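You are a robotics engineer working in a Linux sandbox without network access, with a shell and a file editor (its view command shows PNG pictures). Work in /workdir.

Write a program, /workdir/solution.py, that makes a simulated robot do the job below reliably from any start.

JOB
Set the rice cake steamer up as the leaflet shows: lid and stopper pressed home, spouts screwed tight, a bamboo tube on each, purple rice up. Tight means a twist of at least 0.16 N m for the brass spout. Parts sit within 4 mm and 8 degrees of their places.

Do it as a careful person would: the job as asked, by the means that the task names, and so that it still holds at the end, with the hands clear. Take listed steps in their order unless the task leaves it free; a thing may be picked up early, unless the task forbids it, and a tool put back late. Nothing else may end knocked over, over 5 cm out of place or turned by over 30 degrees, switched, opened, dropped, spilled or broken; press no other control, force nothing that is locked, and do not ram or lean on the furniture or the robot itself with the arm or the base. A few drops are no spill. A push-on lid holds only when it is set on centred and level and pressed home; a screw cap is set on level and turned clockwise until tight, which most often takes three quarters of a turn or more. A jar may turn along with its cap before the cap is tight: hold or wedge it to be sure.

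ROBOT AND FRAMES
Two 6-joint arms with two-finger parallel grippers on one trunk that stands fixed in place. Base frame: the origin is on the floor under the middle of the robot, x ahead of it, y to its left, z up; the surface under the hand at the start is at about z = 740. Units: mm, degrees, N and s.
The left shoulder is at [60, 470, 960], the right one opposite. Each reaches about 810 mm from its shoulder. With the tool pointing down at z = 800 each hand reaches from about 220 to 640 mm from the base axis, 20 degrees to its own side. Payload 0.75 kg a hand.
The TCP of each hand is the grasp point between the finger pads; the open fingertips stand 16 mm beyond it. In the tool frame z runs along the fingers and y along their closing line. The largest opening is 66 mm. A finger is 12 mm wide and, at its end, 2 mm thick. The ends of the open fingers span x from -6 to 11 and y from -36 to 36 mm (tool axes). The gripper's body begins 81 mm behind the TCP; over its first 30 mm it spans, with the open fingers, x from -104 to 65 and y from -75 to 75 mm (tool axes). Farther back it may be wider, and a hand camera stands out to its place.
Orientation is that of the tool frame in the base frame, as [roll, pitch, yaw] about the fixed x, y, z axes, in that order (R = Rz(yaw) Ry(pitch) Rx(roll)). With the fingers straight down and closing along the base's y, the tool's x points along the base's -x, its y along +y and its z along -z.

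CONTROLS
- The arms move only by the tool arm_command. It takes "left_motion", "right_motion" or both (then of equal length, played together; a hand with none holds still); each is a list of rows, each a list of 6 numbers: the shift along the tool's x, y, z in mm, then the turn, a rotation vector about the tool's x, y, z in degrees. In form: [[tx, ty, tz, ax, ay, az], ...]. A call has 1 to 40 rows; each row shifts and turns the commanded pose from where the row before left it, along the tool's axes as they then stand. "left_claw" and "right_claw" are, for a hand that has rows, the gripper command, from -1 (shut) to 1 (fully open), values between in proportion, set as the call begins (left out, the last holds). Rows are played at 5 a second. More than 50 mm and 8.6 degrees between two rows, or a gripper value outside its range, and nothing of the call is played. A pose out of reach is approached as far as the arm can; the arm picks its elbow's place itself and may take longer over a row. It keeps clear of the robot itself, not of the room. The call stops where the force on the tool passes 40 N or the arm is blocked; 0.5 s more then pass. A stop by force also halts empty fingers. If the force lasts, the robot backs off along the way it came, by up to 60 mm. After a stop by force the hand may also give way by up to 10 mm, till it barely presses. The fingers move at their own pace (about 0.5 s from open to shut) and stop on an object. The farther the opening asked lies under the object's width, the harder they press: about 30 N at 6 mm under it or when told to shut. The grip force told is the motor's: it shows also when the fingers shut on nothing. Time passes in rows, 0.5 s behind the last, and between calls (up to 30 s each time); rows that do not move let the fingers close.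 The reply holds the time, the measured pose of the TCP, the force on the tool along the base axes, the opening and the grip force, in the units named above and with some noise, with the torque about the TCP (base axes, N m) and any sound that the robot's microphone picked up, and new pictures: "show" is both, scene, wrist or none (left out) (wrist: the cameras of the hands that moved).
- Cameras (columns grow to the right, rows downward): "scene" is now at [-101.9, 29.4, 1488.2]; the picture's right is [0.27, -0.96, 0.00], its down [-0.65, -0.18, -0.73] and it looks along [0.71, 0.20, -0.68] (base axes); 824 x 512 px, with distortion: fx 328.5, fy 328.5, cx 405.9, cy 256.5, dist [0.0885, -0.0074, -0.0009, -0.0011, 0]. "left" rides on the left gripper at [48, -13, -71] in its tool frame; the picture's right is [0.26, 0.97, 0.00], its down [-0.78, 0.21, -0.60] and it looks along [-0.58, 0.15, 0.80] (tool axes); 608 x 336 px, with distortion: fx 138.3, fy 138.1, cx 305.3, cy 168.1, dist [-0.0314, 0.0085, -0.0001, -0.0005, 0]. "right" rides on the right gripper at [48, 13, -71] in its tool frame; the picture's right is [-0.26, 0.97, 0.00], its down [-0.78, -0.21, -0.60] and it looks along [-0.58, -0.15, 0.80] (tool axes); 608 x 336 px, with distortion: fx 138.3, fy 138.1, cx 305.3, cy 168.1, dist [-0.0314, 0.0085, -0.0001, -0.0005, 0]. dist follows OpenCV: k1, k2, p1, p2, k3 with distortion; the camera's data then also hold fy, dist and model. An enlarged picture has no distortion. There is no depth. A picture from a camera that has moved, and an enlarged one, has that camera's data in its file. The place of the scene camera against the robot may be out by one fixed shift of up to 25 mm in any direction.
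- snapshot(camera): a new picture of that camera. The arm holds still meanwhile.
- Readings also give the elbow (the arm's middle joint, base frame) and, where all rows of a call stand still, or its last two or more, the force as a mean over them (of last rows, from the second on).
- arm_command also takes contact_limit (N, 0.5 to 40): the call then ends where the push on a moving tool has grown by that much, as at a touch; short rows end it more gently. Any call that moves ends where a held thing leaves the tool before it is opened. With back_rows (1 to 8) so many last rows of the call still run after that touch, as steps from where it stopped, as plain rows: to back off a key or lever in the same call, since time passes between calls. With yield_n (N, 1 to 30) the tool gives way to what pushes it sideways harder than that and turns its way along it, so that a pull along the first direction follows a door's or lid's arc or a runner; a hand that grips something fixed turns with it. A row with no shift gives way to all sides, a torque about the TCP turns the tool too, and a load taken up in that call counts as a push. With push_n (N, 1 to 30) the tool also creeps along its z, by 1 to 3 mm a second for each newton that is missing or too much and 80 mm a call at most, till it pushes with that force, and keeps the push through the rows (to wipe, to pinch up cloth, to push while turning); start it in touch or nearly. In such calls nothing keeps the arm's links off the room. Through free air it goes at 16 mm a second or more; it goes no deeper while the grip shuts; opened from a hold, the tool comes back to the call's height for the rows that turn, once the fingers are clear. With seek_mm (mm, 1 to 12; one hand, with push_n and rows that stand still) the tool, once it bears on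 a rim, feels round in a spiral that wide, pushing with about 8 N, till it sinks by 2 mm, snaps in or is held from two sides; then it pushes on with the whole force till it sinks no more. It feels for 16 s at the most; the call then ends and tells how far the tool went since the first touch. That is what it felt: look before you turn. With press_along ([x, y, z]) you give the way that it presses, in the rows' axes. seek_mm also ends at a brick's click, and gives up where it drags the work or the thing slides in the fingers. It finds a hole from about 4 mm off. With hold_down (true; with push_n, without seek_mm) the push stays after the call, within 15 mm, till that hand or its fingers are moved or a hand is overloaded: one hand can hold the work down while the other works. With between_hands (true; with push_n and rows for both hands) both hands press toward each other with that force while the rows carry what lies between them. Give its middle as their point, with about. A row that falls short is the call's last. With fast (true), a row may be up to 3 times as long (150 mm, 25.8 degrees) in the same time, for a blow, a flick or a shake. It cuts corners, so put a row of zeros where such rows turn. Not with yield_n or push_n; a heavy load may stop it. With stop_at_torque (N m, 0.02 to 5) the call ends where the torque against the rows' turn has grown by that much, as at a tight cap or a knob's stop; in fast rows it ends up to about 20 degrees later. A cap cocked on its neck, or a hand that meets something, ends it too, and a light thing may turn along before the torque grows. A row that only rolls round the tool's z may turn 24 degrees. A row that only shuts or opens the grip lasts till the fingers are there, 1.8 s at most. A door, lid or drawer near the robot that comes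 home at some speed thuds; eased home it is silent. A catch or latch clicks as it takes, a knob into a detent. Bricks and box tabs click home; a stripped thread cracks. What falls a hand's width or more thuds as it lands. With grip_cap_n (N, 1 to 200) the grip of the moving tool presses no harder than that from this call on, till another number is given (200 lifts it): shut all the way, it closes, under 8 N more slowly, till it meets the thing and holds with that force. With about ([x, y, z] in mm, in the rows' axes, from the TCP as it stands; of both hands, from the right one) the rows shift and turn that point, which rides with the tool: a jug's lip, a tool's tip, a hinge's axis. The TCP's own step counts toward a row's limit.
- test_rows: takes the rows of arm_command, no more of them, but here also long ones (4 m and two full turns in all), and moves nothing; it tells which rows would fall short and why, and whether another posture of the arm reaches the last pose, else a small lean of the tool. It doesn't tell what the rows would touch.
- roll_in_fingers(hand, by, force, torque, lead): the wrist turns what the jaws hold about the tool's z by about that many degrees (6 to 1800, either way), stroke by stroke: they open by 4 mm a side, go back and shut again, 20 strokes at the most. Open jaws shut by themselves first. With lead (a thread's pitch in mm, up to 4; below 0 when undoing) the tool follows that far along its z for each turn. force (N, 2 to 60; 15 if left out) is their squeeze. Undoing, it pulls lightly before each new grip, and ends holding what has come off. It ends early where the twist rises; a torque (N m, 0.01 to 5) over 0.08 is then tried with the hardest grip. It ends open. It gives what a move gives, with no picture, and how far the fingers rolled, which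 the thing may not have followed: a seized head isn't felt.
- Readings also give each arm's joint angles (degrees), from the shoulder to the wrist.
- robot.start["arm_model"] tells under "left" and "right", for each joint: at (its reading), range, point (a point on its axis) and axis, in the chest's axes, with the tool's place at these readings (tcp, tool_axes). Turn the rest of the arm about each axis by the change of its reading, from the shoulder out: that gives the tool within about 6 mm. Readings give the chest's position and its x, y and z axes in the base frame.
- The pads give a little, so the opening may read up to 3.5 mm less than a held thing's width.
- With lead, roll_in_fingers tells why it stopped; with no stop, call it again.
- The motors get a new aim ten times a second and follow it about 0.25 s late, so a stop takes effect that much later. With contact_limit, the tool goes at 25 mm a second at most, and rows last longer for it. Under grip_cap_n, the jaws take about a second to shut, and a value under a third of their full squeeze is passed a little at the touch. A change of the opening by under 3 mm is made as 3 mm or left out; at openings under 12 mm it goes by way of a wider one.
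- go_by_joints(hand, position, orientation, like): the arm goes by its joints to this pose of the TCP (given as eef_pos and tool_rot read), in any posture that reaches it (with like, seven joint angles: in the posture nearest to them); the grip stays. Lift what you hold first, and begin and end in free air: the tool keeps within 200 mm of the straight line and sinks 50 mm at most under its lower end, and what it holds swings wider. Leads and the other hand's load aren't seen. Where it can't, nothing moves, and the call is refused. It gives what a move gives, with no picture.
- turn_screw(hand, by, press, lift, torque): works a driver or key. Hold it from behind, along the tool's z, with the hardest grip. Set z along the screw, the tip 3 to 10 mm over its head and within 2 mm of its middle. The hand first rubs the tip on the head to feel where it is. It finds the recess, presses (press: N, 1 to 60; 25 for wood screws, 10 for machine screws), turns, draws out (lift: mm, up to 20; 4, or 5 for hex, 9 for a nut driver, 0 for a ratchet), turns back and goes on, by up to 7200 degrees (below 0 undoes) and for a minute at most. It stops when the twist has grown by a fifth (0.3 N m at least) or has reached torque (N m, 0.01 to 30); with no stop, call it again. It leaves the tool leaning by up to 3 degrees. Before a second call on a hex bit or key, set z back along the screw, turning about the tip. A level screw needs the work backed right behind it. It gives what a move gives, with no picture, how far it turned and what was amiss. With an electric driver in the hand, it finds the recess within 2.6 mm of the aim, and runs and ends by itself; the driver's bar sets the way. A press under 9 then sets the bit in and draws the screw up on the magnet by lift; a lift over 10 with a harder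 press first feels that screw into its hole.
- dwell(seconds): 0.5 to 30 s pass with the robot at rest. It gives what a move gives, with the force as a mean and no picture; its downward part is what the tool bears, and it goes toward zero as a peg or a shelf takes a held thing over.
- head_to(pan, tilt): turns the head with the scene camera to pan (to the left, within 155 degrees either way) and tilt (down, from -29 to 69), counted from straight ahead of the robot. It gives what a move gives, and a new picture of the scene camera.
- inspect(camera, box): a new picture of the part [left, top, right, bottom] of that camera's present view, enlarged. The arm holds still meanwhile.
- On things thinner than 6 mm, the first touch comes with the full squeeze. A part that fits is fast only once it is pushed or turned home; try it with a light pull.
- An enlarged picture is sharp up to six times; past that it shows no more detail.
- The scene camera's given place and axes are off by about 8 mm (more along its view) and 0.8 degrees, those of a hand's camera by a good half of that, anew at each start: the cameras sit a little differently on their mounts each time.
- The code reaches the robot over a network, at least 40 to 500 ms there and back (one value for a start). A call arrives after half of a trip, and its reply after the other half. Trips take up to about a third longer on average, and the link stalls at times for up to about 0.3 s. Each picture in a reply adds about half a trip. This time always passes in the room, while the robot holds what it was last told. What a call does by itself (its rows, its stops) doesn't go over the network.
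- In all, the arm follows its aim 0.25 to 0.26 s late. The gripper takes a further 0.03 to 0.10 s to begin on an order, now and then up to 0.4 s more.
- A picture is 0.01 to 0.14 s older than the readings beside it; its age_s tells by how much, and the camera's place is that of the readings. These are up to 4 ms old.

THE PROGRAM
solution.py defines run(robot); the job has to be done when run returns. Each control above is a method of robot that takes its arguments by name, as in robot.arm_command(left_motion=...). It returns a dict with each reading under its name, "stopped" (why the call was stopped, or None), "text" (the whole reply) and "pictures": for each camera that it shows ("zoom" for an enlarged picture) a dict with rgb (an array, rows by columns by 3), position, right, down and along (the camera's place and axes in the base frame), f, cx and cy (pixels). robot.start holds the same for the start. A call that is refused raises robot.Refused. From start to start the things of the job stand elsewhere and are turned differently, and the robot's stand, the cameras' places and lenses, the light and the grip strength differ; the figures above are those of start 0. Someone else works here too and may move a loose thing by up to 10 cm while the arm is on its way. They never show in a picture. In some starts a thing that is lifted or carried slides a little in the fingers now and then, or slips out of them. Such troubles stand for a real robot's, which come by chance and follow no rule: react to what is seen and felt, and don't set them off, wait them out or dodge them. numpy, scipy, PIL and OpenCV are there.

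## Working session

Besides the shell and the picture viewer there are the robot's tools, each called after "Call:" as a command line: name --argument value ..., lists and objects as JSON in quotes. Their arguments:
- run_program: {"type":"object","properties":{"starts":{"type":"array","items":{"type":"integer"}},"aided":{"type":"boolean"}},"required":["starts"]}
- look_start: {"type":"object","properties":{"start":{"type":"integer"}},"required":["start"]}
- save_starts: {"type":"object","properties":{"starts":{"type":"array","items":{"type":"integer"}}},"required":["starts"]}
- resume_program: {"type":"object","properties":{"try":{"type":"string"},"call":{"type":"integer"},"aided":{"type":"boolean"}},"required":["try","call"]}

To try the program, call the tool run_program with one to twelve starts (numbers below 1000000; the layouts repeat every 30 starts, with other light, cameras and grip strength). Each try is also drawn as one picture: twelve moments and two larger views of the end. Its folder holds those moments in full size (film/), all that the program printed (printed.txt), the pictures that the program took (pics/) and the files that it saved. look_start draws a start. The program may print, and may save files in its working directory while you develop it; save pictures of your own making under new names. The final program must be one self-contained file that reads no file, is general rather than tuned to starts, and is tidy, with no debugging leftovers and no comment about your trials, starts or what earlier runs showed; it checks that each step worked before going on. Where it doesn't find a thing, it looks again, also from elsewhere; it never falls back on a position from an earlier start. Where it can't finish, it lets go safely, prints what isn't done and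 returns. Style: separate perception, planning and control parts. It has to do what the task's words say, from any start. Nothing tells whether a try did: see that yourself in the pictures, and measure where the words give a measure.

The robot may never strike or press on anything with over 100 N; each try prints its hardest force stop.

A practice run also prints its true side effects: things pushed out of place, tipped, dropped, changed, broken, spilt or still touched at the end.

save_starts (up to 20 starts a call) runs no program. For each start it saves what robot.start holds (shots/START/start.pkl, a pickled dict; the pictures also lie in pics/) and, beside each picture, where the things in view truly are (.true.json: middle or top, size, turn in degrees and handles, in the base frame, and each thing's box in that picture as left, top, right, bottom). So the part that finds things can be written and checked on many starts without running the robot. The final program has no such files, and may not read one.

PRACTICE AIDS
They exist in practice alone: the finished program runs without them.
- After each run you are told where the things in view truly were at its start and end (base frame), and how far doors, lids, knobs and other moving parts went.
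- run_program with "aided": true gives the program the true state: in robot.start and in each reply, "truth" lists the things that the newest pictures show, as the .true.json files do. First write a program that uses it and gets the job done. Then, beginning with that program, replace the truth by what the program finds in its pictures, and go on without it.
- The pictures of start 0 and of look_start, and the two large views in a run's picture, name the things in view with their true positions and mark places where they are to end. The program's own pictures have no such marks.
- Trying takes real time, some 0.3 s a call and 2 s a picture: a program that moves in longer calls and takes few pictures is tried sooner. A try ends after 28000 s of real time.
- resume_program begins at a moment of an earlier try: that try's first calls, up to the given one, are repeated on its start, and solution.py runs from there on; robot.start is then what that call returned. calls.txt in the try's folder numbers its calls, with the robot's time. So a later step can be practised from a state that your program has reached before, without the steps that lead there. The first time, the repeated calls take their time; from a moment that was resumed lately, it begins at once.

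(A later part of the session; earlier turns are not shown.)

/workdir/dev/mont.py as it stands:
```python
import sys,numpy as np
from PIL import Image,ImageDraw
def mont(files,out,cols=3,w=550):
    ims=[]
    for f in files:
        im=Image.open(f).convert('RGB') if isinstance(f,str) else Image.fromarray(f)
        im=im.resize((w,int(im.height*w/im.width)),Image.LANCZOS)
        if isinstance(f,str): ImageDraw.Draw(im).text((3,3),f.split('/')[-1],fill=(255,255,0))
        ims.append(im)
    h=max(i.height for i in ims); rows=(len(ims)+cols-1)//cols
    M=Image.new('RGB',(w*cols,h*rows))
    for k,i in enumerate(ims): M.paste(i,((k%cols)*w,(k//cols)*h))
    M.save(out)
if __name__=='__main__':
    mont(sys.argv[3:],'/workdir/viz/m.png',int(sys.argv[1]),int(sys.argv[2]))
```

Call:
run_program --starts '[31,62,94,125,157,188,222,253,284,315,347,378]' --aided true

```text
start 31: the program ran to its end; ended at 13 s after 9 calls; force stops 0; side effects: none; picture: runs/013_start31/film.png
truly, at the start (base frame, mm): steamer boiler middle [531.0, 62.0, 792.0], turned 153.0 degrees; bamboo tube middle [550.0, -135.0, 819.0], turned 90.0 degrees; bamboo tube middle [519.0, -206.0, 819.0], turned -164.0 degrees; bamboo tube middle [337.0, -308.0, 815.0], turned 14.0 degrees; steamer lid middle [429.0, 352.0, 764.0], turned -87.0 degrees; cork stopper middle [556.0, 368.0, 758.0], turned -73.0 degrees; brass spout middle [425.0, -135.0, 764.0], turned 90.0 degrees; brass spout middle [457.0, -213.0, 757.0], turned -105.0 degrees; brass spout middle [495.0, -284.0, 757.0], turned 136.0 degrees; green tray middle [490.0, -205.0, 751.0], turned -90.0 degrees
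truly, at the end (base frame, mm): steamer boiler middle [531.0, 62.0, 792.0], turned 153.0 degrees; bamboo tube middle [550.0, -135.0, 819.0], turned 90.0 degrees; bamboo tube middle [519.0, -206.0, 819.0], turned -164.0 degrees; bamboo tube middle [337.0, -308.0, 815.0], turned 14.0 degrees; steamer lid middle [429.0, 352.0, 764.0], turned -87.0 degrees; cork stopper middle [556.0, 368.0, 758.0], turned -73.0 degrees; brass spout middle [425.0, -135.0, 764.0], turned 90.0 degrees; brass spout middle [457.0, -213.0, 757.0], turned -105.0 degrees; brass spout middle [495.0, -284.0, 757.0], turned 136.0 degrees; blue tray middle [464.0, 354.0, 747.0], turned -87.0 degrees; green tray middle [490.0, -205.0, 751.0], turned -90.0 degrees

start 62: the program ran to its end; ended at 15 s after 9 calls; force stops 0; side effects: none; picture: runs/013_start62/film.png
truly, at the start (base frame, mm): steamer boiler middle [485.0, 69.0, 792.0], turned 151.0 degrees; bamboo tube middle [550.0, -135.0, 819.0], turned 90.0 degrees; bamboo tube middle [588.0, -277.0, 819.0], turned 166.0 degrees; bamboo tube middle [438.0, -286.0, 819.0], turned -49.0 degrees; steamer lid middle [456.0, 389.0, 764.0], turned -101.0 degrees; cork stopper middle [571.0, 350.0, 758.0], turned 0.0 degrees; brass spout middle [425.0, -135.0, 764.0], turned 90.0 degrees; brass spout middle [516.0, -290.0, 757.0], turned -144.0 degrees; brass spout middle [655.0, -223.0, 753.0], turned 43.0 degrees; green tray middle [490.0, -205.0, 751.0], turned -90.0 degrees; blue tray middle [490.0, 382.0, 747.0], turned -101.0 degrees
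truly, at the end (base frame, mm): steamer boiler middle [485.0, 69.0, 792.0], turned 151.0 degrees; bamboo tube middle [550.0, -135.0, 819.0], turned 90.0 degrees; bamboo tube middle [588.0, -277.0, 819.0], turned 166.0 degrees; bamboo tube middle [438.0, -286.0, 819.0], turned -49.0 degrees; steamer lid middle [456.0, 389.0, 764.0], turned -101.0 degrees; cork stopper middle [571.0, 350.0, 758.0], turned 0.0 degrees; brass spout middle [425.0, -135.0, 764.0], turned 90.0 degrees; brass spout middle [516.0, -290.0, 757.0], turned -144.0 degrees; brass spout middle [655.0, -223.0, 753.0], turned 43.0 degrees; blue tray middle [490.0, 382.0, 747.0], turned -101.0 degrees; green tray middle [490.0, -205.0, 751.0], turned -90.0 degrees

start 94: the program ran to its end; ended at 12 s after 9 calls; force stops 0; side effects: none; picture: runs/013_start94/film.png
truly, at the start (base frame, mm): steamer boiler middle [424.0, -7.0, 792.0], turned 39.0 degrees; bamboo tube middle [521.0, -236.0, 819.0], turned 88.0 degrees; bamboo tube middle [286.0, -361.0, 815.0], turned 142.0 degrees; bamboo tube middle [552.0, -340.0, 819.0], turned 113.0 degrees; steamer lid middle [375.0, 322.0, 765.0], turned -26.0 degrees; cork stopper middle [542.0, 302.0, 758.0], turned -149.0 degrees; brass spout middle [396.0, -231.0, 764.0], turned 88.0 degrees; brass spout middle [461.0, -321.0, 757.0], turned 2.0 degrees; brass spout middle [348.0, -279.0, 757.0], turned 117.0 degrees; green tray middle [458.0, -304.0, 751.0], turned -92.0 degrees; blue tray middle [430.0, 300.0, 747.0], turned -92.0 degrees
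truly, at the end (base frame, mm): steamer boiler middle [424.0, -7.0, 792.0], turned 39.0 degrees; bamboo tube middle [521.0, -236.0, 819.0], turned 88.0 degrees; bamboo tube middle [286.0, -361.0, 815.0], turned 142.0 degrees; bamboo tube middle [552.0, -340.0, 819.0], turned 113.0 degrees; steamer lid middle [375.0, 322.0, 765.0], turned -26.0 degrees; cork stopper middle [542.0, 302.0, 758.0], turned -149.0 degrees; brass spout middle [396.0, -231.0, 764.0], turned 88.0 degrees; brass spout middle [461.0, -321.0, 757.0], turned 2.0 degrees; brass spout middle [348.0, -279.0, 757.0], turned 117.0 degrees; blue tray middle [430.0, 300.0, 747.0], turned -92.0 degrees; green tray middle [458.0, -304.0, 751.0], turned -92.0 degrees

start 125: the program ran to its end; ended at 11 s after 9 calls; force stops 0; side effects: none; picture: runs/013_start125/film.png
truly, at the start (base frame, mm): steamer boiler middle [476.0, 39.0, 792.0], turned -6.0 degrees; bamboo tube middle [581.0, -181.0, 819.0], turned 88.0 degrees; bamboo tube middle [512.0, -344.0, 819.0], turned -48.0 degrees; bamboo tube middle [631.0, -261.0, 819.0], turned 91.0 degrees; steamer lid middle [406.0, 363.0, 765.0], turned 74.0 degrees; cork stopper middle [532.0, 322.0, 758.0], turned -97.0 degrees; brass spout middle [456.0, -177.0, 764.0], turned 88.0 degrees; brass spout middle [434.0, -228.0, 757.0], turned 49.0 degrees; brass spout middle [451.0, -317.0, 764.0], turned 88.0 degrees; green tray middle [519.0, -249.0, 751.0], turned -92.0 degrees
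truly, at the end (base frame, mm): steamer boiler middle [476.0, 39.0, 792.0], turned -6.0 degrees; bamboo tube middle [581.0, -181.0, 819.0], turned 88.0 degrees; bamboo tube middle [512.0, -344.0, 819.0], turned -48.0 degrees; bamboo tube middle [631.0, -261.0, 819.0], turned 91.0 degrees; steamer lid middle [406.0, 363.0, 765.0], turned 74.0 degrees; cork stopper middle [532.0, 322.0, 758.0], turned -97.0 degrees; brass spout middle [456.0, -177.0, 764.0], turned 88.0 degrees; brass spout middle [434.0, -228.0, 757.0], turned 49.0 degrees; brass spout middle [451.0, -317.0, 764.0], turned 88.0 degrees; blue tray middle [461.0, 358.0, 747.0], turned -96.0 degrees; green tray middle [519.0, -249.0, 751.0], turned -92.0 degrees

start 157: the program ran to its end; ended at 12 s after 9 calls; force stops 0; side effects: none; picture: runs/013_start157/film.png
truly, at the start (base frame, mm): steamer boiler middle [403.0, 61.0, 792.0], turned 28.0 degrees; bamboo tube middle [434.0, -157.0, 819.0], turned 92.0 degrees; bamboo tube middle [394.0, -237.0, 819.0], turned -35.0 degrees; bamboo tube middle [548.0, -328.0, 815.0], turned 159.0 degrees; steamer lid middle [345.0, 351.0, 764.0], turned -35.0 degrees; cork stopper middle [495.0, 293.0, 758.0], turned 36.0 degrees; brass spout middle [309.0, -161.0, 764.0], turned 92.0 degrees; brass spout middle [300.0, -277.0, 757.0], turned 105.0 degrees; brass spout middle [493.0, -235.0, 757.0], turned -77.0 degrees; green tray middle [376.0, -229.0, 751.0], turned -88.0 degrees; blue tray middle [399.0, 357.0, 747.0], turned -103.0 degrees; leaflet middle [694.0, 131.0, 873.0], turned -90.0 degrees
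truly, at the end (base frame, mm): steamer boiler middle [403.0, 61.0, 792.0], turned 28.0 degrees; bamboo tube middle [434.0, -157.0, 819.0], turned 92.0 degrees; bamboo tube middle [394.0, -237.0, 819.0], turned -35.0 degrees; bamboo tube middle [548.0, -328.0, 815.0], turned 159.0 degrees; steamer lid middle [345.0, 351.0, 764.0], turned -35.0 degrees; cork stopper middle [495.0, 293.0, 758.0], turned 36.0 degrees; brass spout middle [309.0, -161.0, 764.0], turned 92.0 degrees; brass spout middle [300.0, -277.0, 757.0], turned 105.0 degrees; brass spout middle [493.0, -235.0, 757.0], turned -77.0 degrees; blue tray middle [399.0, 357.0, 747.0], turned -103.0 degrees; green tray middle [376.0, -229.0, 751.0], turned -88.0 degrees

start 188: the program ran to its end; ended at 14 s after 9 calls; force stops 0; side effects: none; picture: runs/013_start188/film.png
truly, at the start (base frame, mm): steamer boiler middle [473.0, 31.0, 792.0], turned 7.0 degrees; bamboo tube middle [525.0, -233.0, 819.0], turned 94.0 degrees; bamboo tube middle [572.0, -366.0, 819.0], turned 33.0 degrees; bamboo tube middle [469.0, -377.0, 819.0], turned 40.0 degrees; steamer lid middle [408.0, 292.0, 764.0], turned -150.0 degrees; cork stopper middle [551.0, 317.0, 758.0], turned -110.0 degrees; brass spout middle [400.0, -240.0, 764.0], turned 94.0 degrees; brass spout middle [293.0, -389.0, 753.0], turned 49.0 degrees; brass spout middle [492.0, -289.0, 757.0], turned 99.0 degrees; green tray middle [470.0, -306.0, 751.0], turned -86.0 degrees; blue tray middle [437.0, 280.0, 747.0], turned -88.0 degrees; leaflet middle [742.0, 26.0, 873.0], turned -92.0 degrees
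truly, at the end (base frame, mm): steamer boiler middle [473.0, 31.0, 792.0], turned 7.0 degrees; bamboo tube middle [525.0, -233.0, 819.0], turned 94.0 degrees; bamboo tube middle [572.0, -366.0, 819.0], turned 33.0 degrees; bamboo tube middle [469.0, -377.0, 819.0], turned 40.0 degrees; steamer lid middle [408.0, 292.0, 764.0], turned -150.0 degrees; cork stopper middle [551.0, 317.0, 758.0], turned -110.0 degrees; brass spout middle [400.0, -240.0, 764.0], turned 94.0 degrees; brass spout middle [293.0, -389.0, 753.0], turned 49.0 degrees; brass spout middle [492.0, -289.0, 757.0], turned 99.0 degrees; blue tray middle [437.0, 280.0, 747.0], turned -88.0 degrees; green tray middle [470.0, -306.0, 751.0], turned -86.0 degrees

start 222: the program ran to its end; ended at 14 s after 9 calls; force stops 0; side effects: none; picture: runs/013_start222/film.png
truly, at the start (base frame, mm): steamer boiler middle [479.0, 49.0, 792.0], turned 160.0 degrees; bamboo tube middle [563.0, -223.0, 819.0], turned 84.0 degrees; bamboo tube middle [407.0, -262.0, 819.0], turned 52.0 degrees; bamboo tube middle [482.0, -354.0, 819.0], turned -70.0 degrees; steamer lid middle [444.0, 334.0, 764.0], turned -101.0 degrees; cork stopper middle [601.0, 317.0, 758.0], turned 36.0 degrees; brass spout middle [439.0, -210.0, 764.0], turned 84.0 degrees; brass spout middle [468.0, -296.0, 757.0], turned 172.0 degrees; brass spout middle [588.0, -291.0, 757.0], turned 54.0 degrees; green tray middle [496.0, -286.0, 751.0], turned -96.0 degrees; blue tray middle [478.0, 327.0, 747.0], turned -101.0 degrees
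truly, at the end (base frame, mm): steamer boiler middle [479.0, 49.0, 792.0], turned 160.0 degrees; bamboo tube middle [563.0, -223.0, 819.0], turned 84.0 degrees; bamboo tube middle [407.0, -262.0, 819.0], turned 52.0 degrees; bamboo tube middle [482.0, -354.0, 819.0], turned -70.0 degrees; steamer lid middle [444.0, 334.0, 764.0], turned -101.0 degrees; cork stopper middle [601.0, 317.0, 758.0], turned 36.0 degrees; brass spout middle [439.0, -210.0, 764.0], turned 84.0 degrees; brass spout middle [468.0, -296.0, 757.0], turned 172.0 degrees; brass spout middle [588.0, -291.0, 757.0], turned 54.0 degrees; blue tray middle [478.0, 327.0, 747.0], turned -101.0 degrees; green tray middle [496.0, -286.0, 751.0], turned -96.0 degrees

start 253: the program ran to its end; ended at 12 s after 9 calls; force stops 0; side effects: none; picture: runs/013_start253/film.png
truly, at the start (base frame, mm): steamer boiler middle [471.0, 17.0, 792.0], turned -176.0 degrees; bamboo tube middle [547.0, -188.0, 819.0], turned 100.0 degrees; bamboo tube middle [553.0, -289.0, 819.0], turned -82.0 degrees; bamboo tube middle [561.0, -352.0, 819.0], turned 14.0 degrees; steamer lid middle [477.0, 307.0, 765.0], turned 100.0 degrees; cork stopper middle [533.0, 440.0, 758.0], turned -7.0 degrees; brass spout middle [424.0, -209.0, 764.0], turned 100.0 degrees; brass spout middle [482.0, -334.0, 757.0], turned -22.0 degrees; brass spout middle [352.0, -345.0, 753.0], turned 37.0 degrees; green tray middle [500.0, -267.0, 751.0], turned -80.0 degrees; blue tray middle [516.0, 354.0, 747.0], turned -82.0 degrees
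truly, at the end (base frame, mm): steamer boiler middle [471.0, 17.0, 792.0], turned -176.0 degrees; bamboo tube middle [547.0, -188.0, 819.0], turned 100.0 degrees; bamboo tube middle [553.0, -289.0, 819.0], turned -82.0 degrees; bamboo tube middle [561.0, -352.0, 819.0], turned 14.0 degrees; steamer lid middle [477.0, 307.0, 765.0], turned 100.0 degrees; cork stopper middle [533.0, 440.0, 758.0], turned -7.0 degrees; brass spout middle [424.0, -209.0, 764.0], turned 100.0 degrees; brass spout middle [482.0, -334.0, 757.0], turned -22.0 degrees; brass spout middle [352.0, -345.0, 753.0], turned 37.0 degrees; blue tray middle [516.0, 354.0, 747.0], turned -82.0 degrees; green tray middle [500.0, -267.0, 751.0], turned -80.0 degrees

start 284: the program ran to its end; ended at 16 s after 9 calls; force stops 0; side effects: none; picture: runs/013_start284/film.png
truly, at the start (base frame, mm): steamer boiler middle [516.0, -17.0, 792.0], turned 18.0 degrees; bamboo tube middle [601.0, -210.0, 819.0], turned 88.0 degrees; bamboo tube middle [603.0, -324.0, 819.0], turned -94.0 degrees; bamboo tube middle [572.0, -362.0, 819.0], turned -139.0 degrees; steamer lid middle [527.0, 322.0, 764.0], turned -14.0 degrees; cork stopper middle [659.0, 342.0, 758.0], turned -85.0 degrees; brass spout middle [476.0, -207.0, 764.0], turned 88.0 degrees; brass spout middle [428.0, -315.0, 757.0], turned 76.0 degrees; brass spout middle [537.0, -281.0, 757.0], turned 73.0 degrees; blue tray middle [543.0, 323.0, 747.0], turned -93.0 degrees; green tray middle [539.0, -278.0, 751.0], turned -92.0 degrees
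truly, at the end (base frame, mm): steamer boiler middle [516.0, -17.0, 792.0], turned 18.0 degrees; bamboo tube middle [601.0, -210.0, 819.0], turned 88.0 degrees; bamboo tube middle [603.0, -324.0, 819.0], turned -94.0 degrees; bamboo tube middle [572.0, -362.0, 819.0], turned -139.0 degrees; steamer lid middle [527.0, 322.0, 764.0], turned -14.0 degrees; cork stopper middle [659.0, 342.0, 758.0], turned -85.0 degrees; brass spout middle [476.0, -207.0, 764.0], turned 88.0 degrees; brass spout middle [428.0, -315.0, 757.0], turned 76.0 degrees; brass spout middle [537.0, -281.0, 757.0], turned 73.0 degrees; blue tray middle [543.0, 323.0, 747.0], turned -93.0 degrees; green tray middle [539.0, -278.0, 751.0], turned -92.0 degrees

start 315: the program ran to its end; ended at 15 s after 9 calls; force stops 0; side effects: none; picture: runs/013_start315/film.png
truly, at the start (base frame, mm): steamer boiler middle [414.0, -22.0, 792.0], turned -86.0 degrees; bamboo tube middle [498.0, -221.0, 819.0], turned 101.0 degrees; bamboo tube middle [510.0, -318.0, 819.0], turned -167.0 degrees; bamboo tube middle [449.0, -280.0, 819.0], turned -43.0 degrees; steamer lid middle [399.0, 275.0, 764.0], turned -100.0 degrees; cork stopper middle [522.0, 264.0, 758.0], turned 96.0 degrees; brass spout middle [376.0, -245.0, 764.0], turned 101.0 degrees; brass spout middle [368.0, -417.0, 757.0], turned -26.0 degrees; brass spout middle [346.0, -326.0, 757.0], turned -90.0 degrees; green tray middle [453.0, -301.0, 751.0], turned -79.0 degrees; blue tray middle [433.0, 269.0, 747.0], turned -100.0 degrees
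truly, at the end (base frame, mm): steamer boiler middle [414.0, -22.0, 792.0], turned -86.0 degrees; bamboo tube middle [498.0, -221.0, 819.0], turned 101.0 degrees; bamboo tube middle [510.0, -318.0, 819.0], turned -167.0 degrees; bamboo tube middle [449.0, -280.0, 819.0], turned -43.0 degrees; steamer lid middle [399.0, 275.0, 764.0], turned -100.0 degrees; cork stopper middle [522.0, 264.0, 758.0], turned 96.0 degrees; brass spout middle [376.0, -245.0, 764.0], turned 101.0 degrees; brass spout middle [368.0, -417.0, 757.0], turned -26.0 degrees; brass spout middle [346.0, -326.0, 757.0], turned -90.0 degrees; green tray middle [453.0, -301.0, 751.0], turned -79.0 degrees; blue tray middle [433.0, 269.0, 747.0], turned -100.0 degrees

start 347: the program ran to its end; ended at 14 s after 9 calls; force stops 0; side effects: none; picture: runs/013_start347/film.png
truly, at the start (base frame, mm): steamer boiler middle [436.0, 77.0, 792.0], turned 160.0 degrees; bamboo tube middle [490.0, -134.0, 819.0], turned 83.0 degrees; bamboo tube middle [396.0, -179.0, 819.0], turned 116.0 degrees; bamboo tube middle [592.0, -203.0, 815.0], turned -88.0 degrees; steamer lid middle [403.0, 402.0, 764.0], turned -172.0 degrees; cork stopper middle [527.0, 333.0, 758.0], turned 84.0 degrees; brass spout middle [366.0, -118.0, 764.0], turned 83.0 degrees; brass spout middle [445.0, -301.0, 757.0], turned -174.0 degrees; brass spout middle [327.0, -245.0, 757.0], turned -26.0 degrees; green tray middle [422.0, -196.0, 751.0], turned -97.0 degrees; blue tray middle [444.0, 382.0, 747.0], turned -96.0 degrees
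truly, at the end (base frame, mm): steamer boiler middle [436.0, 77.0, 792.0], turned 160.0 degrees; bamboo tube middle [490.0, -134.0, 819.0], turned 83.0 degrees; bamboo tube middle [396.0, -179.0, 819.0], turned 116.0 degrees; bamboo tube middle [592.0, -203.0, 815.0], turned -88.0 degrees; steamer lid middle [403.0, 402.0, 764.0], turned -172.0 degrees; cork stopper middle [527.0, 333.0, 758.0], turned 84.0 degrees; brass spout middle [366.0, -118.0, 764.0], turned 83.0 degrees; brass spout middle [445.0, -301.0, 757.0], turned -174.0 degrees; brass spout middle [327.0, -245.0, 757.0], turned -26.0 degrees; blue tray middle [444.0, 382.0, 747.0], turned -96.0 degrees; green tray middle [422.0, -196.0, 751.0], turned -97.0 degrees

start 378: the program ran to its end; ended at 13 s after 9 calls; force stops 0; side effects: none; picture: runs/013_start378/film.png
truly, at the start (base frame, mm): steamer boiler middle [499.0, 20.0, 792.0], turned -158.0 degrees; bamboo tube middle [550.0, -185.0, 819.0], turned 90.0 degrees; bamboo tube middle [489.0, -294.0, 819.0], turned 154.0 degrees; bamboo tube middle [555.0, -355.0, 819.0], turned -159.0 degrees; steamer lid middle [442.0, 277.0, 764.0], turned -3.0 degrees; cork stopper middle [571.0, 301.0, 758.0], turned 157.0 degrees; brass spout middle [425.0, -185.0, 764.0], turned 90.0 degrees; brass spout middle [647.0, -268.0, 753.0], turned 102.0 degrees; brass spout middle [493.0, -227.0, 757.0], turned 169.0 degrees; blue tray middle [490.0, 292.0, 747.0], turned -89.0 degrees; green tray middle [490.0, -255.0, 751.0], turned -90.0 degrees
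truly, at the end (base frame, mm): steamer boiler middle [499.0, 20.0, 792.0], turned -158.0 degrees; bamboo tube middle [550.0, -185.0, 819.0], turned 90.0 degrees; bamboo tube middle [489.0, -294.0, 819.0], turned 154.0 degrees; bamboo tube middle [555.0, -355.0, 819.0], turned -159.0 degrees; steamer lid middle [442.0, 277.0, 764.0], turned -3.0 degrees; cork stopper middle [571.0, 301.0, 758.0], turned 157.0 degrees; brass spout middle [425.0, -185.0, 764.0], turned 90.0 degrees; brass spout middle [647.0, -268.0, 753.0], turned 102.0 degrees; brass spout middle [493.0, -227.0, 757.0], turned 169.0 degrees; blue tray middle [490.0, 292.0, 747.0], turned -89.0 degrees; green tray middle [490.0, -255.0, 751.0], turned -90.0 degrees
```

```bash
cd /workdir; python3 dev/mont.py 4 480 runs/013_start*/pics/005_scene.png; ls runs/013_start31/pics; grep -h '"f"' runs/013_start31/pics/*zoom.json | cut -c1-400
```

```text
000_left.json
000_left.png
000_right.json
000_right.png
000_scene.json
000_scene.png
006_scene.json
006_scene.png
007_zoom.json
007_zoom.png
008_zoom.json
008_zoom.png
009_zoom.json
009_zoom.png
010_scene.json
010_scene.png
{"position": [-107.0, -0.2, 1475.1], "right": [-0.0015, -1.0, 0.0], "down": [-0.7646, 0.0011, -0.6445], "along": [0.6445, -0.0009, -0.7646], "f": 1048.2, "cx": 839.1, "cy": 180.1, "age_s": 0.044}
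{"position": [-107.0, -0.2, 1475.1], "right": [-0.0015, -1.0, 0.0], "down": [-0.7646, 0.0011, -0.6445], "along": [0.6445, -0.0009, -0.7646], "f": 1078.5, "cx": 412.9, "cy": 182.5, "age_s": 0.041}
{"position": [-107.0, -0.2, 1475.1], "right": [-0.0015, -1.0, 0.0], "down": [-0.7646, 0.0011, -0.6445], "along": [0.6445, -0.0009, -0.7646], "f": 1053.5, "cx": -14.4, "cy": 181.7, "age_s": 0.035}
Traceback (most recent call last):
  File "/workdir/dev/mont.py", line 15, in <module>
    mont(sys.argv[3:],'/workdir/viz/m.png',int(sys.argv[1]),int(sys.argv[2]))
    ~~~~^^^^^^^^^^^^^^^^^^^^^^^^^^^^^^^^^^^^^^^^^^^^^^^^^^^^^^^^^^^^^^^^^^^^^
  File "/workdir/dev/mont.py", line 6, in mont
    im=Image.open(f).convert('RGB') if isinstance(f,str) else Image.fromarray(f)
       ~~~~~~~~~~^^^
    fp = builtins.open(filename, "rb")
FileNotFoundError: [Errno 2] No such file or directory: 'runs/013_start*/pics/005_scene.png'
```

View /workdir/viz/m.png

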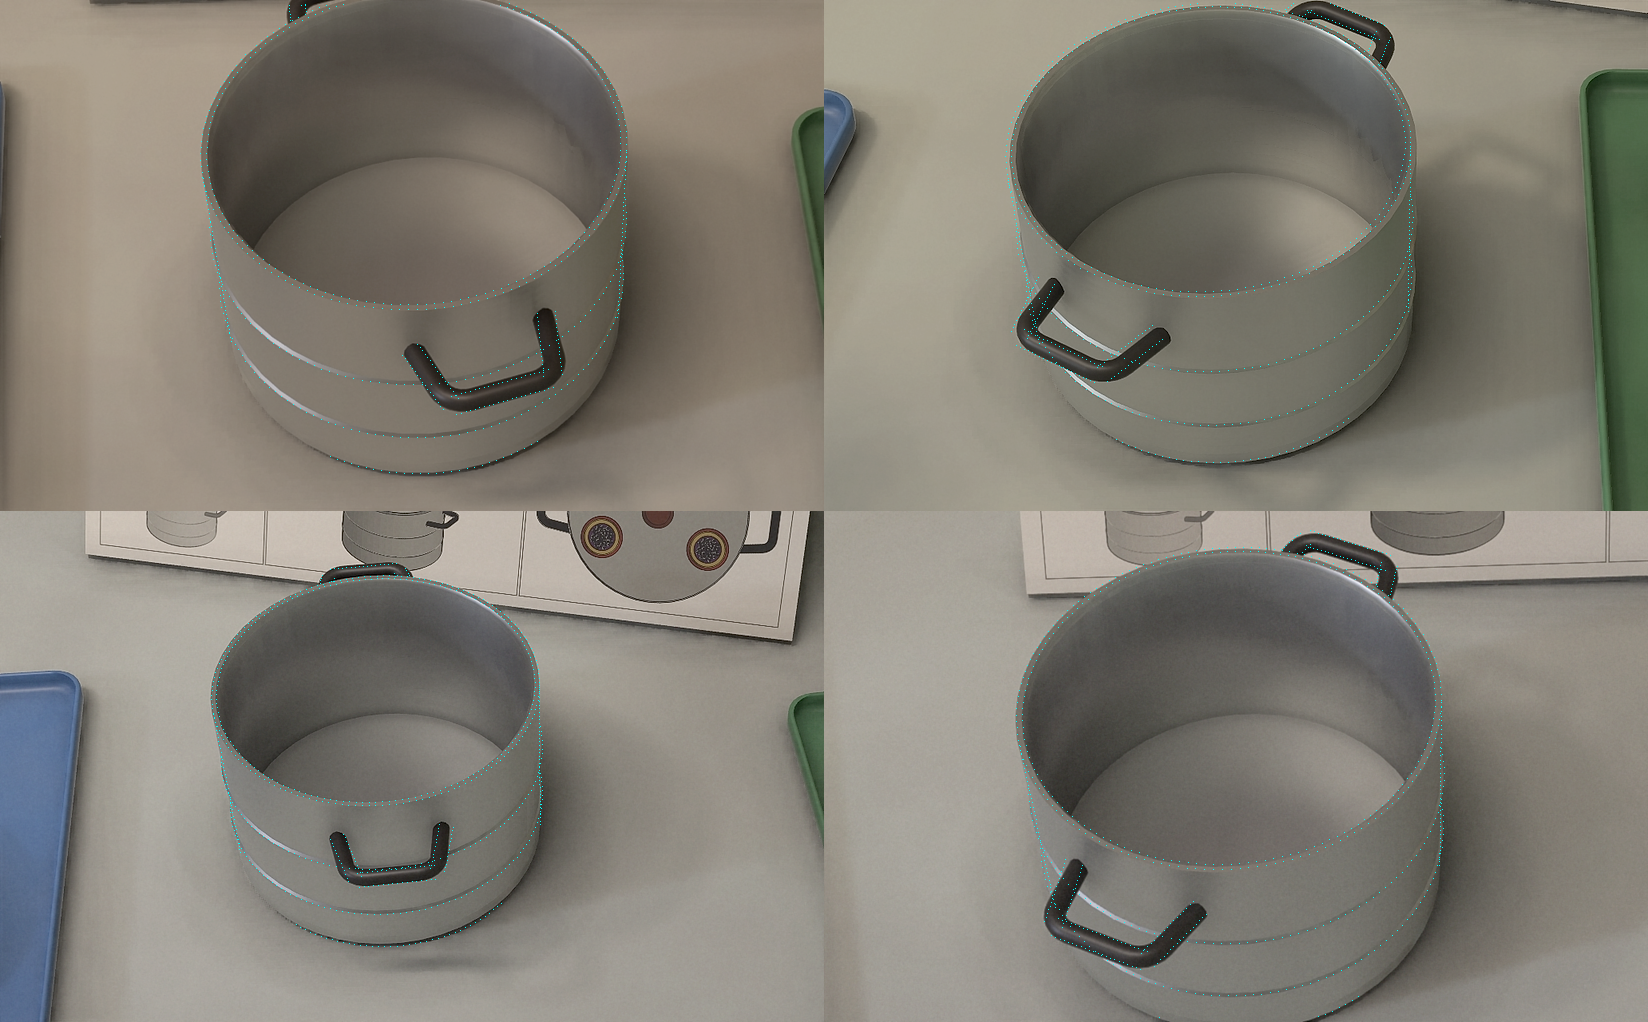

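```bash
cd /workdir; ls; wc -l src/* dev/*; cat src/10_geometry.py src/20_models.py
```

```text
__pycache__
dev
pics
runs
shots
solution.py
src
start0
viz
   108 src/10_geometry.py
   277 src/20_models.py
   202 src/30_belief.py
   174 src/32_edges.py
   116 src/36_world.py
   139 src/40_planning.py
   134 src/50_control.py
    58 src/55_skills.py
    34 dev/a1.py
    33 dev/a2.py
    18 dev/a3.py
    10 dev/a4.py
    70 dev/a5.py
    19 dev/a6.py
    18 dev/a7.py
    14 dev/a8.py
    15 dev/base.py
     5 dev/build.sh
   356 dev/cal.pkl
    75 dev/dv.py
    16 dev/e1.py
    49 dev/e2.py
    36 dev/e3.py
    23 dev/e4.py
     3 dev/guard.py
    51 dev/kin.py
     2 dev/mk.sh
    15 dev/mont.py
    41 dev/off.py
    65 dev/rig.py
    21 dev/shapes.py
    25 dev/t1.py
    10 dev/t2.py
    15 dev/t3.py
     7 dev/t4.py
    63 dev/tools.py
   123 dev/vis.py
  2440 total
"""Sets up the rice cake steamer: lid, three spouts, stopper, three bamboo tubes.

The file has six parts: geometry, the models of the robot and of the things,
perception, planning, control, and the job itself. Units are mm, degrees, N and s;
a pose is a 4 x 4 matrix, and most helpers also take whole arrays of them.
"""
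import cv2
import numpy as np
from scipy.spatial import ConvexHull
from scipy.spatial.transform import Rotation


class Setback(Exception):
    """A step did not work; the caller may look again and repeat it."""


# ======================================================================== geometry

UP = np.array([0.0, 0.0, 1.0])


def turn(axis, degrees):
    a = np.radians(np.asarray(degrees, float))
    T = np.zeros(a.shape + (4, 4)) + np.eye(4)
    i, j = (axis + 1) % 3, (axis + 2) % 3
    T[..., i, i] = T[..., j, j] = np.cos(a)
    T[..., j, i], T[..., i, j] = np.sin(a), -np.sin(a)
    return T


def rx(degrees):
    return turn(0, degrees)


def ry(degrees):
    return turn(1, degrees)


def rz(degrees):
    return turn(2, degrees)


def shift(x=0.0, y=0.0, z=0.0):
    p = np.stack(np.broadcast_arrays(x, y, z), -1)
    T = np.zeros(p.shape[:-1] + (4, 4)) + np.eye(4)
    T[..., :3, 3] = p
    return T


def inv(T):
    return np.linalg.inv(T)


def apply(T, points):
    return np.asarray(points, float) @ np.swapaxes(T[..., :3, :3], -1, -2) + T[..., None, :3, 3]


def norm(v):
    return np.linalg.norm(v, axis=-1)


def unit(v):
    return v / (norm(v)[..., None] + 1e-12)


def wrap(degrees, period=360.0):
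    return (degrees + period / 2) % period - period / 2


def bearing(v):
    return np.degrees(np.arctan2(v[..., 1], v[..., 0]))


def lean(T):
    """Angle between a pose's z axis and the vertical."""
    return np.degrees(np.arccos(np.clip(T[..., 2, 2], -1, 1)))


def from_step(step):
    """Pose of a shift followed by a rotation vector."""
    T = shift(*step[:3])
    T[:3, :3] = Rotation.from_rotvec(np.array(step[3:], float), degrees=True).as_matrix()
    return T


def to_step(T):
    return np.r_[T[:3, 3], Rotation.from_matrix(T[:3, :3]).as_rotvec(degrees=True)]


def cross_matrix(v):
    return np.cross(np.eye(3), v)


def adjoint(T):
    """Rewrites a small step along a pose's own axes as a step of the parent frame."""
    R = T[:3, :3]
    return np.block([[R, np.radians(cross_matrix(T[:3, 3]) @ R)], [np.zeros((3, 3)), R]])


def between(A, B, count):
    """Poses on the straight way from A (left out) to B."""
    step = to_step(inv(A) @ B)
    return np.array([A @ from_step(step * (i + 1) / count) for i in range(count)])


def combinations(*values):
    return [grid.ravel() for grid in np.meshgrid(*values, indexing="ij")]


# ===================================================================== robot model

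SIDES = {"left": 1.0, "right": -1.0}
UPPER_ARM, FOREARM, HAND = np.array([60.0, 0.0, 300.0]), 300.0, 199.8
JOINT_AXES = (2, 1, 1, 2, 1, 2)
# Working ranges. The elbow and the wrist stay bent, away from their singular postures.
JOINT_RANGE = np.array([[-120, 120], [-70, 68], [26, 155], [-170, 170], [14, 122], [-173, 173]], float)
FULL_GAP = 66.0


def shoulder(side):
    return np.array([60.0, 470.0 * SIDES[side], 960.0])


def joint_frames(side, q):
    """The frames of the six joints, and last that of the tool."""
    q = np.asarray(q, float)
    links = [shift(*shoulder(side)), shift(), shift(*UPPER_ARM), shift(z=FOREARM), shift(), shift()]
    frames, T = [], np.eye(4)
    for j, link in enumerate(links):
        T = T @ link @ turn(JOINT_AXES[j], q[..., j])
        frames.append(T)
    return frames + [T @ shift(z=HAND)]


def tool_pose(side, q):
    return joint_frames(side, q)[-1]


def solve_joints(side, T):
    """Joint angles for a tool pose; out of reach, the elbow comes out straight."""
    wrist = T[..., :3, 3] - HAND * T[..., :3, 2] - shoulder(side)
    upper, knee = norm(UPPER_ARM), np.arctan2(UPPER_ARM[0], UPPER_ARM[2])
    bend = np.arccos(np.clip((norm(wrist) ** 2 - upper ** 2 - FOREARM ** 2) / (2 * upper * FOREARM), -1, 1))
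    q0 = bearing(wrist)
    q1 = np.degrees(np.arctan2(norm(wrist[..., :2]), wrist[..., 2]) - knee
                    - np.arctan2(FOREARM * np.sin(bend), upper + FOREARM * np.cos(bend)))
    q2 = np.degrees(bend + knee)
    M = ry(-q1 - q2) @ rz(-q0) @ T
    return np.stack([q0, q1, q2, bearing(M[..., :3, 2]), lean(M), bearing(M[..., 2, :3] * [-1, 1, 1])], -1)


def joint_room(q):
    """Degrees left to the nearest end of a joint's working range."""
    return np.minimum(q - JOINT_RANGE[:, 0], JOINT_RANGE[:, 1] - q).min(-1)


def joint_torques(frames, point, force):
    """What each joint has to give (N m) for a force (N) at a point."""
    return np.array([np.cross(point - T[:3, 3], force) @ T[:3, axis] / 1000
                     for T, axis in zip(frames, JOINT_AXES)])


def gravity_torques(side, q):
    frames = joint_frames(side, q)
    links = [(1, 0.7 * UPPER_ARM, 0.8), (2, [0, 0, 165], 0.75), (5, [-10, 0, 75], 0.8)]
    return sum(joint_torques(frames, apply(frames[j], [centre])[0], -9.81 * mass * UP) * (np.arange(6) <= j)
               for j, centre, mass in links)


def finger_corners(gap, sign):
    """Corners of one finger in the tool frame."""
    sections = [(16, -2.5, 9, 2.5), (-45, -13, 26, 22), (-81, -18, 32, 30)]
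    return np.array([[x, sign * (gap / 2 + y), z]
                     for z, x0, x1, thick in sections for x in (x0, x1) for y in (0, thick)])


def finger_edges(gap):
    """The fingers' edges that stand out in the hand's own camera."""
    edges = []
    for sign in (1, -1):
        y = gap / 2
        back, front, outer = [-1.6, y + 0.12, 16], [8.3, y + 0.12, 16], [8.3, y + 2.02, 16]
        edges += [np.array(edge) * [1, sign, 1] for edge in
                  ([back, [-23.4, y + 6.3, -45]], [back, front], [outer, [16.63, y + 19.58, -24.6]])]
    return np.array(edges)


def palm_balls(side):
    """Balls (x, y, z, radius) in the tool frame that cover the gripper's body and cameras."""
    rail = [[x, y, -95, 18] for x in (-16, 16) for y in (-60, -36, -12, 12, 36, 60)]
    motor = [[0, 0, z, 38] for z in (-130, -165, -200)]
    spare_camera = [[-80, 0, -103, 29], [-78, 0, -125, 27], [-50, 0, -128, 16]]
    camera = [[55, -14 * SIDES[side], -78, 14], [40, -11 * SIDES[side], -92, 9]]
    return np.array(rail + motor + spare_camera + camera, float)


def finger_balls(gap):
    rows = [(14, (-3, 2.5, 8), 2), (7, (-2.5, 3, 9), 3.2), (-2, (-2, 10), 4.6), (-13, (-2, 11), 6.5),
            (-27, (-1, 13), 9), (-45, (-1, 16), 12), (-66, (-2, 18), 15)]
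    return np.array([[x, sign * (gap / 2 + r), z, r] for z, xs, r in rows for x in xs for sign in (1, -1)])


def limb_balls(frames):
    """Centres of balls along the upper arm and the forearm, and their radii."""
    upper = apply(frames[1], [[0, 0, z] for z in (0, 75, 150, 225, 290)])
    lower = apply(frames[2], [[0, 0, z] for z in (0, 50, 100, 150, 200, 250)])
    return np.concatenate([upper, lower], -2), np.array([55, 40, 40, 40, 45, 50, 40, 32, 32, 42, 46.0])


# ==================================================================== thing models

TABLE = 740.0


class Lathe:
    """A solid of revolution: its profile (radius, height) and the circles that show as edges."""

    def __init__(self, profile, rings=(), at=(0, 0)):
        self.at, self.rings = np.array([*at, 0.0]), rings
        profile = np.array(profile, float)
        self.bands = [(*a, *b) for a, b in zip(profile[:-1], profile[1:]) if b[1] > a[1]]

    def outline(self, eye, step):
        """Points on the edges seen from the eye, and the edges' directions there."""
        eye, pieces = eye - self.at, [np.zeros((0, 6))]
        for r, z in self.rings:
            a = np.linspace(0, 2 * np.pi, int(np.clip(2 * np.pi * r / step, 12, 160)), endpoint=False)
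            pieces.append(np.c_[r * np.cos(a), r * np.sin(a), z + 0 * a, -np.sin(a), np.cos(a), 0 * a])
        for r0, z0, r1, z1 in self.bands:
            count = int(min(np.hypot(r1 - r0, z1 - z0) / step, 40))
            cosine = (r0 + (r1 - r0) * (eye[2] - z0) / (z1 - z0)) / (norm(eye[:2]) + 1e-9)
            if count == 0 or abs(cosine) > 0.98:
                continue
            for a in bearing(eye) + np.degrees(np.arccos(cosine)) * np.array([1, -1]):
                pieces.append(line_points(*apply(rz(a), [[r0, 0, z0], [r1, 0, z1]]), count))
        return np.vstack(pieces) + [*self.at, 0, 0, 0]

    def hides(self, points, eye, grow):
        p, d = points - self.at, eye - points
        d[:, 2] += 1e-6 * (np.abs(d[:, 2]) < 1e-7)
        hidden = np.zeros(len(p), bool)
        for r0, z0, r1, z1 in self.bands:
            ta, tb = (z0 - p[:, 2]) / d[:, 2], (z1 - p[:, 2]) / d[:, 2]
            first, last = np.maximum(np.minimum(ta, tb), 0.7 / norm(d)), np.minimum(np.maximum(ta, tb), 1)
            slope = (r1 - r0) / (z1 - z0)
            r, dr = r0 + grow + slope * (p[:, 2] - z0), slope * d[:, 2]
            a = (d[:, :2] ** 2).sum(1) - dr ** 2
            b = (p[:, :2] * d[:, :2]).sum(1) - r * dr
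            c = (p[:, :2] ** 2).sum(1) - r ** 2
            nearest = np.clip(-b / np.where(np.abs(a) < 1e-9, 1e-9, a), first, last)
            hidden |= (first < last) & (np.min([t * (a * t + 2 * b) + c for t in (first, last, nearest)], 0) < 0)
        return hidden

    def distance(self, points):
        radius, z = norm(points[..., :2] - self.at[:2]), points[..., 2]
        return np.min([box_distance(radius - max(r0, r1), np.maximum(z0 - z, z - z1))
                       for r0, z0, r1, z1 in self.bands], 0)

    def balls(self):
        out = []
        for r0, z0, r1, z1 in self.bands:
            r = max(r0, r1)
            size = min(r, max((z1 - z0) / 2, 3), 20)
            around = apply(rz(np.linspace(0, 360, int(2 + 6 * (r - size) / max(size, 7)))[1:]), [[r - size, 0, 0]])
            heights = np.linspace(min(z0 + size, z1), max(z1 - size, z0), 1 + int((z1 - z0) / size / 1.2))
            out += [[*(p[0] + self.at + z * UP), size] for p in around for z in heights]
        return out


class Rod:
    """A round bar between two points; with no radius, a bare edge."""

    def __init__(self, a, b, radius=0.0):
        self.a, self.b, self.radius = np.array(a, float), np.array(b, float), radius

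    def outline(self, eye, step):
        count = int(np.clip(norm(self.b - self.a) / step, 3, 30))
        aside = self.radius * unit(np.cross(self.b - self.a, eye - self.a))
        return np.vstack([line_points(self.a + s * aside, self.b + s * aside, count)
                          for s in ((1, -1) if self.radius else (0,))])

    def hides(self, points, eye, grow):
        return np.zeros(len(points), bool)

    def distance(self, points):
        d = self.b - self.a
        along = np.clip((points - self.a) @ d / (d @ d), 0, 1)
        return norm(points - self.a - along[..., None] * d) - self.radius

    def balls(self):
        return [[*p, self.radius] for p in np.linspace(self.a, self.b, 4)]


class Block:
    """A box along the axes of its thing."""

    def __init__(self, low, high):
        self.low, self.high = np.array(low, float), np.array(high, float)

    def outline(self, eye, step):
        return np.zeros((0, 6))

    def hides(self, points, eye, grow):
        return np.zeros(len(points), bool)

    def distance(self, points):
        return box_distance(*np.moveaxis(np.maximum(self.low - points, points - self.high), -1, 0))


class TrayWall(Block):
    """One wall of a tray; its edge against the table is the top or, seen from outside, the foot."""

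    def __init__(self, outward, reach, half_length):
        self.frame, self.reach, self.half_length = rz(outward), reach, half_length
        corners = apply(self.frame, [[reach - 6, -half_length, 0], [reach, half_length, 14]])
        super().__init__(corners.min(0), corners.max(0))

    def outline(self, eye, step):
        z = 2 if eye @ self.frame[:3, 0] > self.reach + 20 else 14
        ends = apply(self.frame, [[self.reach, s * (self.half_length - 20), z] for s in (1, -1)])
        return line_points(*ends, int(np.clip(self.half_length / step, 6, 40)))


def line_points(a, b, count):
    t = (np.arange(count)[:, None] + 0.5) / count
    return np.c_[a + t * (b - a), np.tile(unit(b - a), (count, 1))]


def box_distance(*overshoots):
    over = np.array(overshoots)
    return np.sqrt((np.maximum(over, 0) ** 2).sum(0)) + np.minimum(over.max(0), 0)


class Kind:
    """The shape of a kind of thing. Its origin is the middle of its foot when it stands upright."""

    def __init__(self, name, height, radius, pieces, lying=None):
        self.name, self.height, self.radius, self.pieces = name, height, radius, pieces
        self.size = np.hypot(height / 2, radius)
        self.lying = lying      # lean of its axis and height of its middle when it lies on its side

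    def distance(self, points):
        return np.min([piece.distance(points) for piece in self.pieces], 0)

    def balls(self):
        return np.array([ball for piece in self.pieces for ball in piece.balls()])


def boiler_handles():
    path = [(76, 25.5, 86), (105, 18.5, 86), (105, -18.5, 86), (76, -25.5, 86)]
    return [Rod(*apply(rz(a), path[i:i + 2]), 4.0) for a in (0, 180) for i in range(3)]


def tray_pieces():
    walls = [TrayWall(90 * i, *sizes) for i, sizes in enumerate([(120, 135), (135, 120)] * 2)]
    return walls + [Block((-120, -135, 0), (120, 135, TRAY_FLOOR))]


TRAY_FLOOR = 4.0
LID_TOP, LID_SEAT, STUD_TOP = 12.0, 9.5, 22.4
STUDS = [55.2 * rz(90 + a)[:2, 0] for a in (0, 120, 240)]
PEGS = [(x, 60) for x in (-70, 0, 70)]
NUT_TOP, CORK_PLUG = 12.0, 12.0

BOILER = Kind("boiler", 105, 78, [
    Lathe([(75, 0), (78.3, 3), (78.3, 105.5)], [(78.3, 105.5), (75.8, 105.5), (76.4, 0), (79.2, 30), (79.2, 63.5)]),
    *boiler_handles()])
LID = Kind("lid", 40, 81, [
    Lathe([(73, 0), (73, 9.5), (81, 9.5), (81, 12), (13.7, 12), (13.7, 40)],
          [(81, 12), (81, 9.5), (13.7, 12), (13.7, 40), (9, 39.5)]),
    *[Lathe([(6.6, 12), (6.6, 20.5), (5, 22.4)], [(3.8, 22.4), (6.6, 12)], at) for at in STUDS]])
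CORK = Kind("stopper", 29, 14, [
    Lathe([(8, 0), (9.2, 12), (13.6, 12), (14, 14), (14, 25), (11, 29)], [(11, 29), (14, 25), (13.6, 12), (8, 0)])],
    lying=(90, 14))
SPOUT = Kind("spout", 40, 15, [
    Lathe([(15, 0), (15, 12), (10.6, 12), (10.6, 31.5), (7.6, 40)],
          [(15, 0), (15, 12), (10.6, 12), (7.6, 40), (5.6, 40)])],
    lying=(102, 13))
TUBE = Kind("tube", 150, 18.3, [
    Lathe([(16.5, 0), (16.5, 42), (18.3, 43), (18.3, 116.5), (16.5, 117.5), (16.5, 150)],
          [(16.5, 0), (18.3, 42), (16.5, 117.5), (16.5, 150), (12, 150)])],
    lying=(90, 18.3))
BLUE_TRAY = Kind("blue tray", 14, 180, tray_pieces())
GREEN_TRAY = Kind("green tray", 22, 180, tray_pieces() + [Lathe([(10.5, 4), (10.5, 22)], at=at) for at in PEGS])
```

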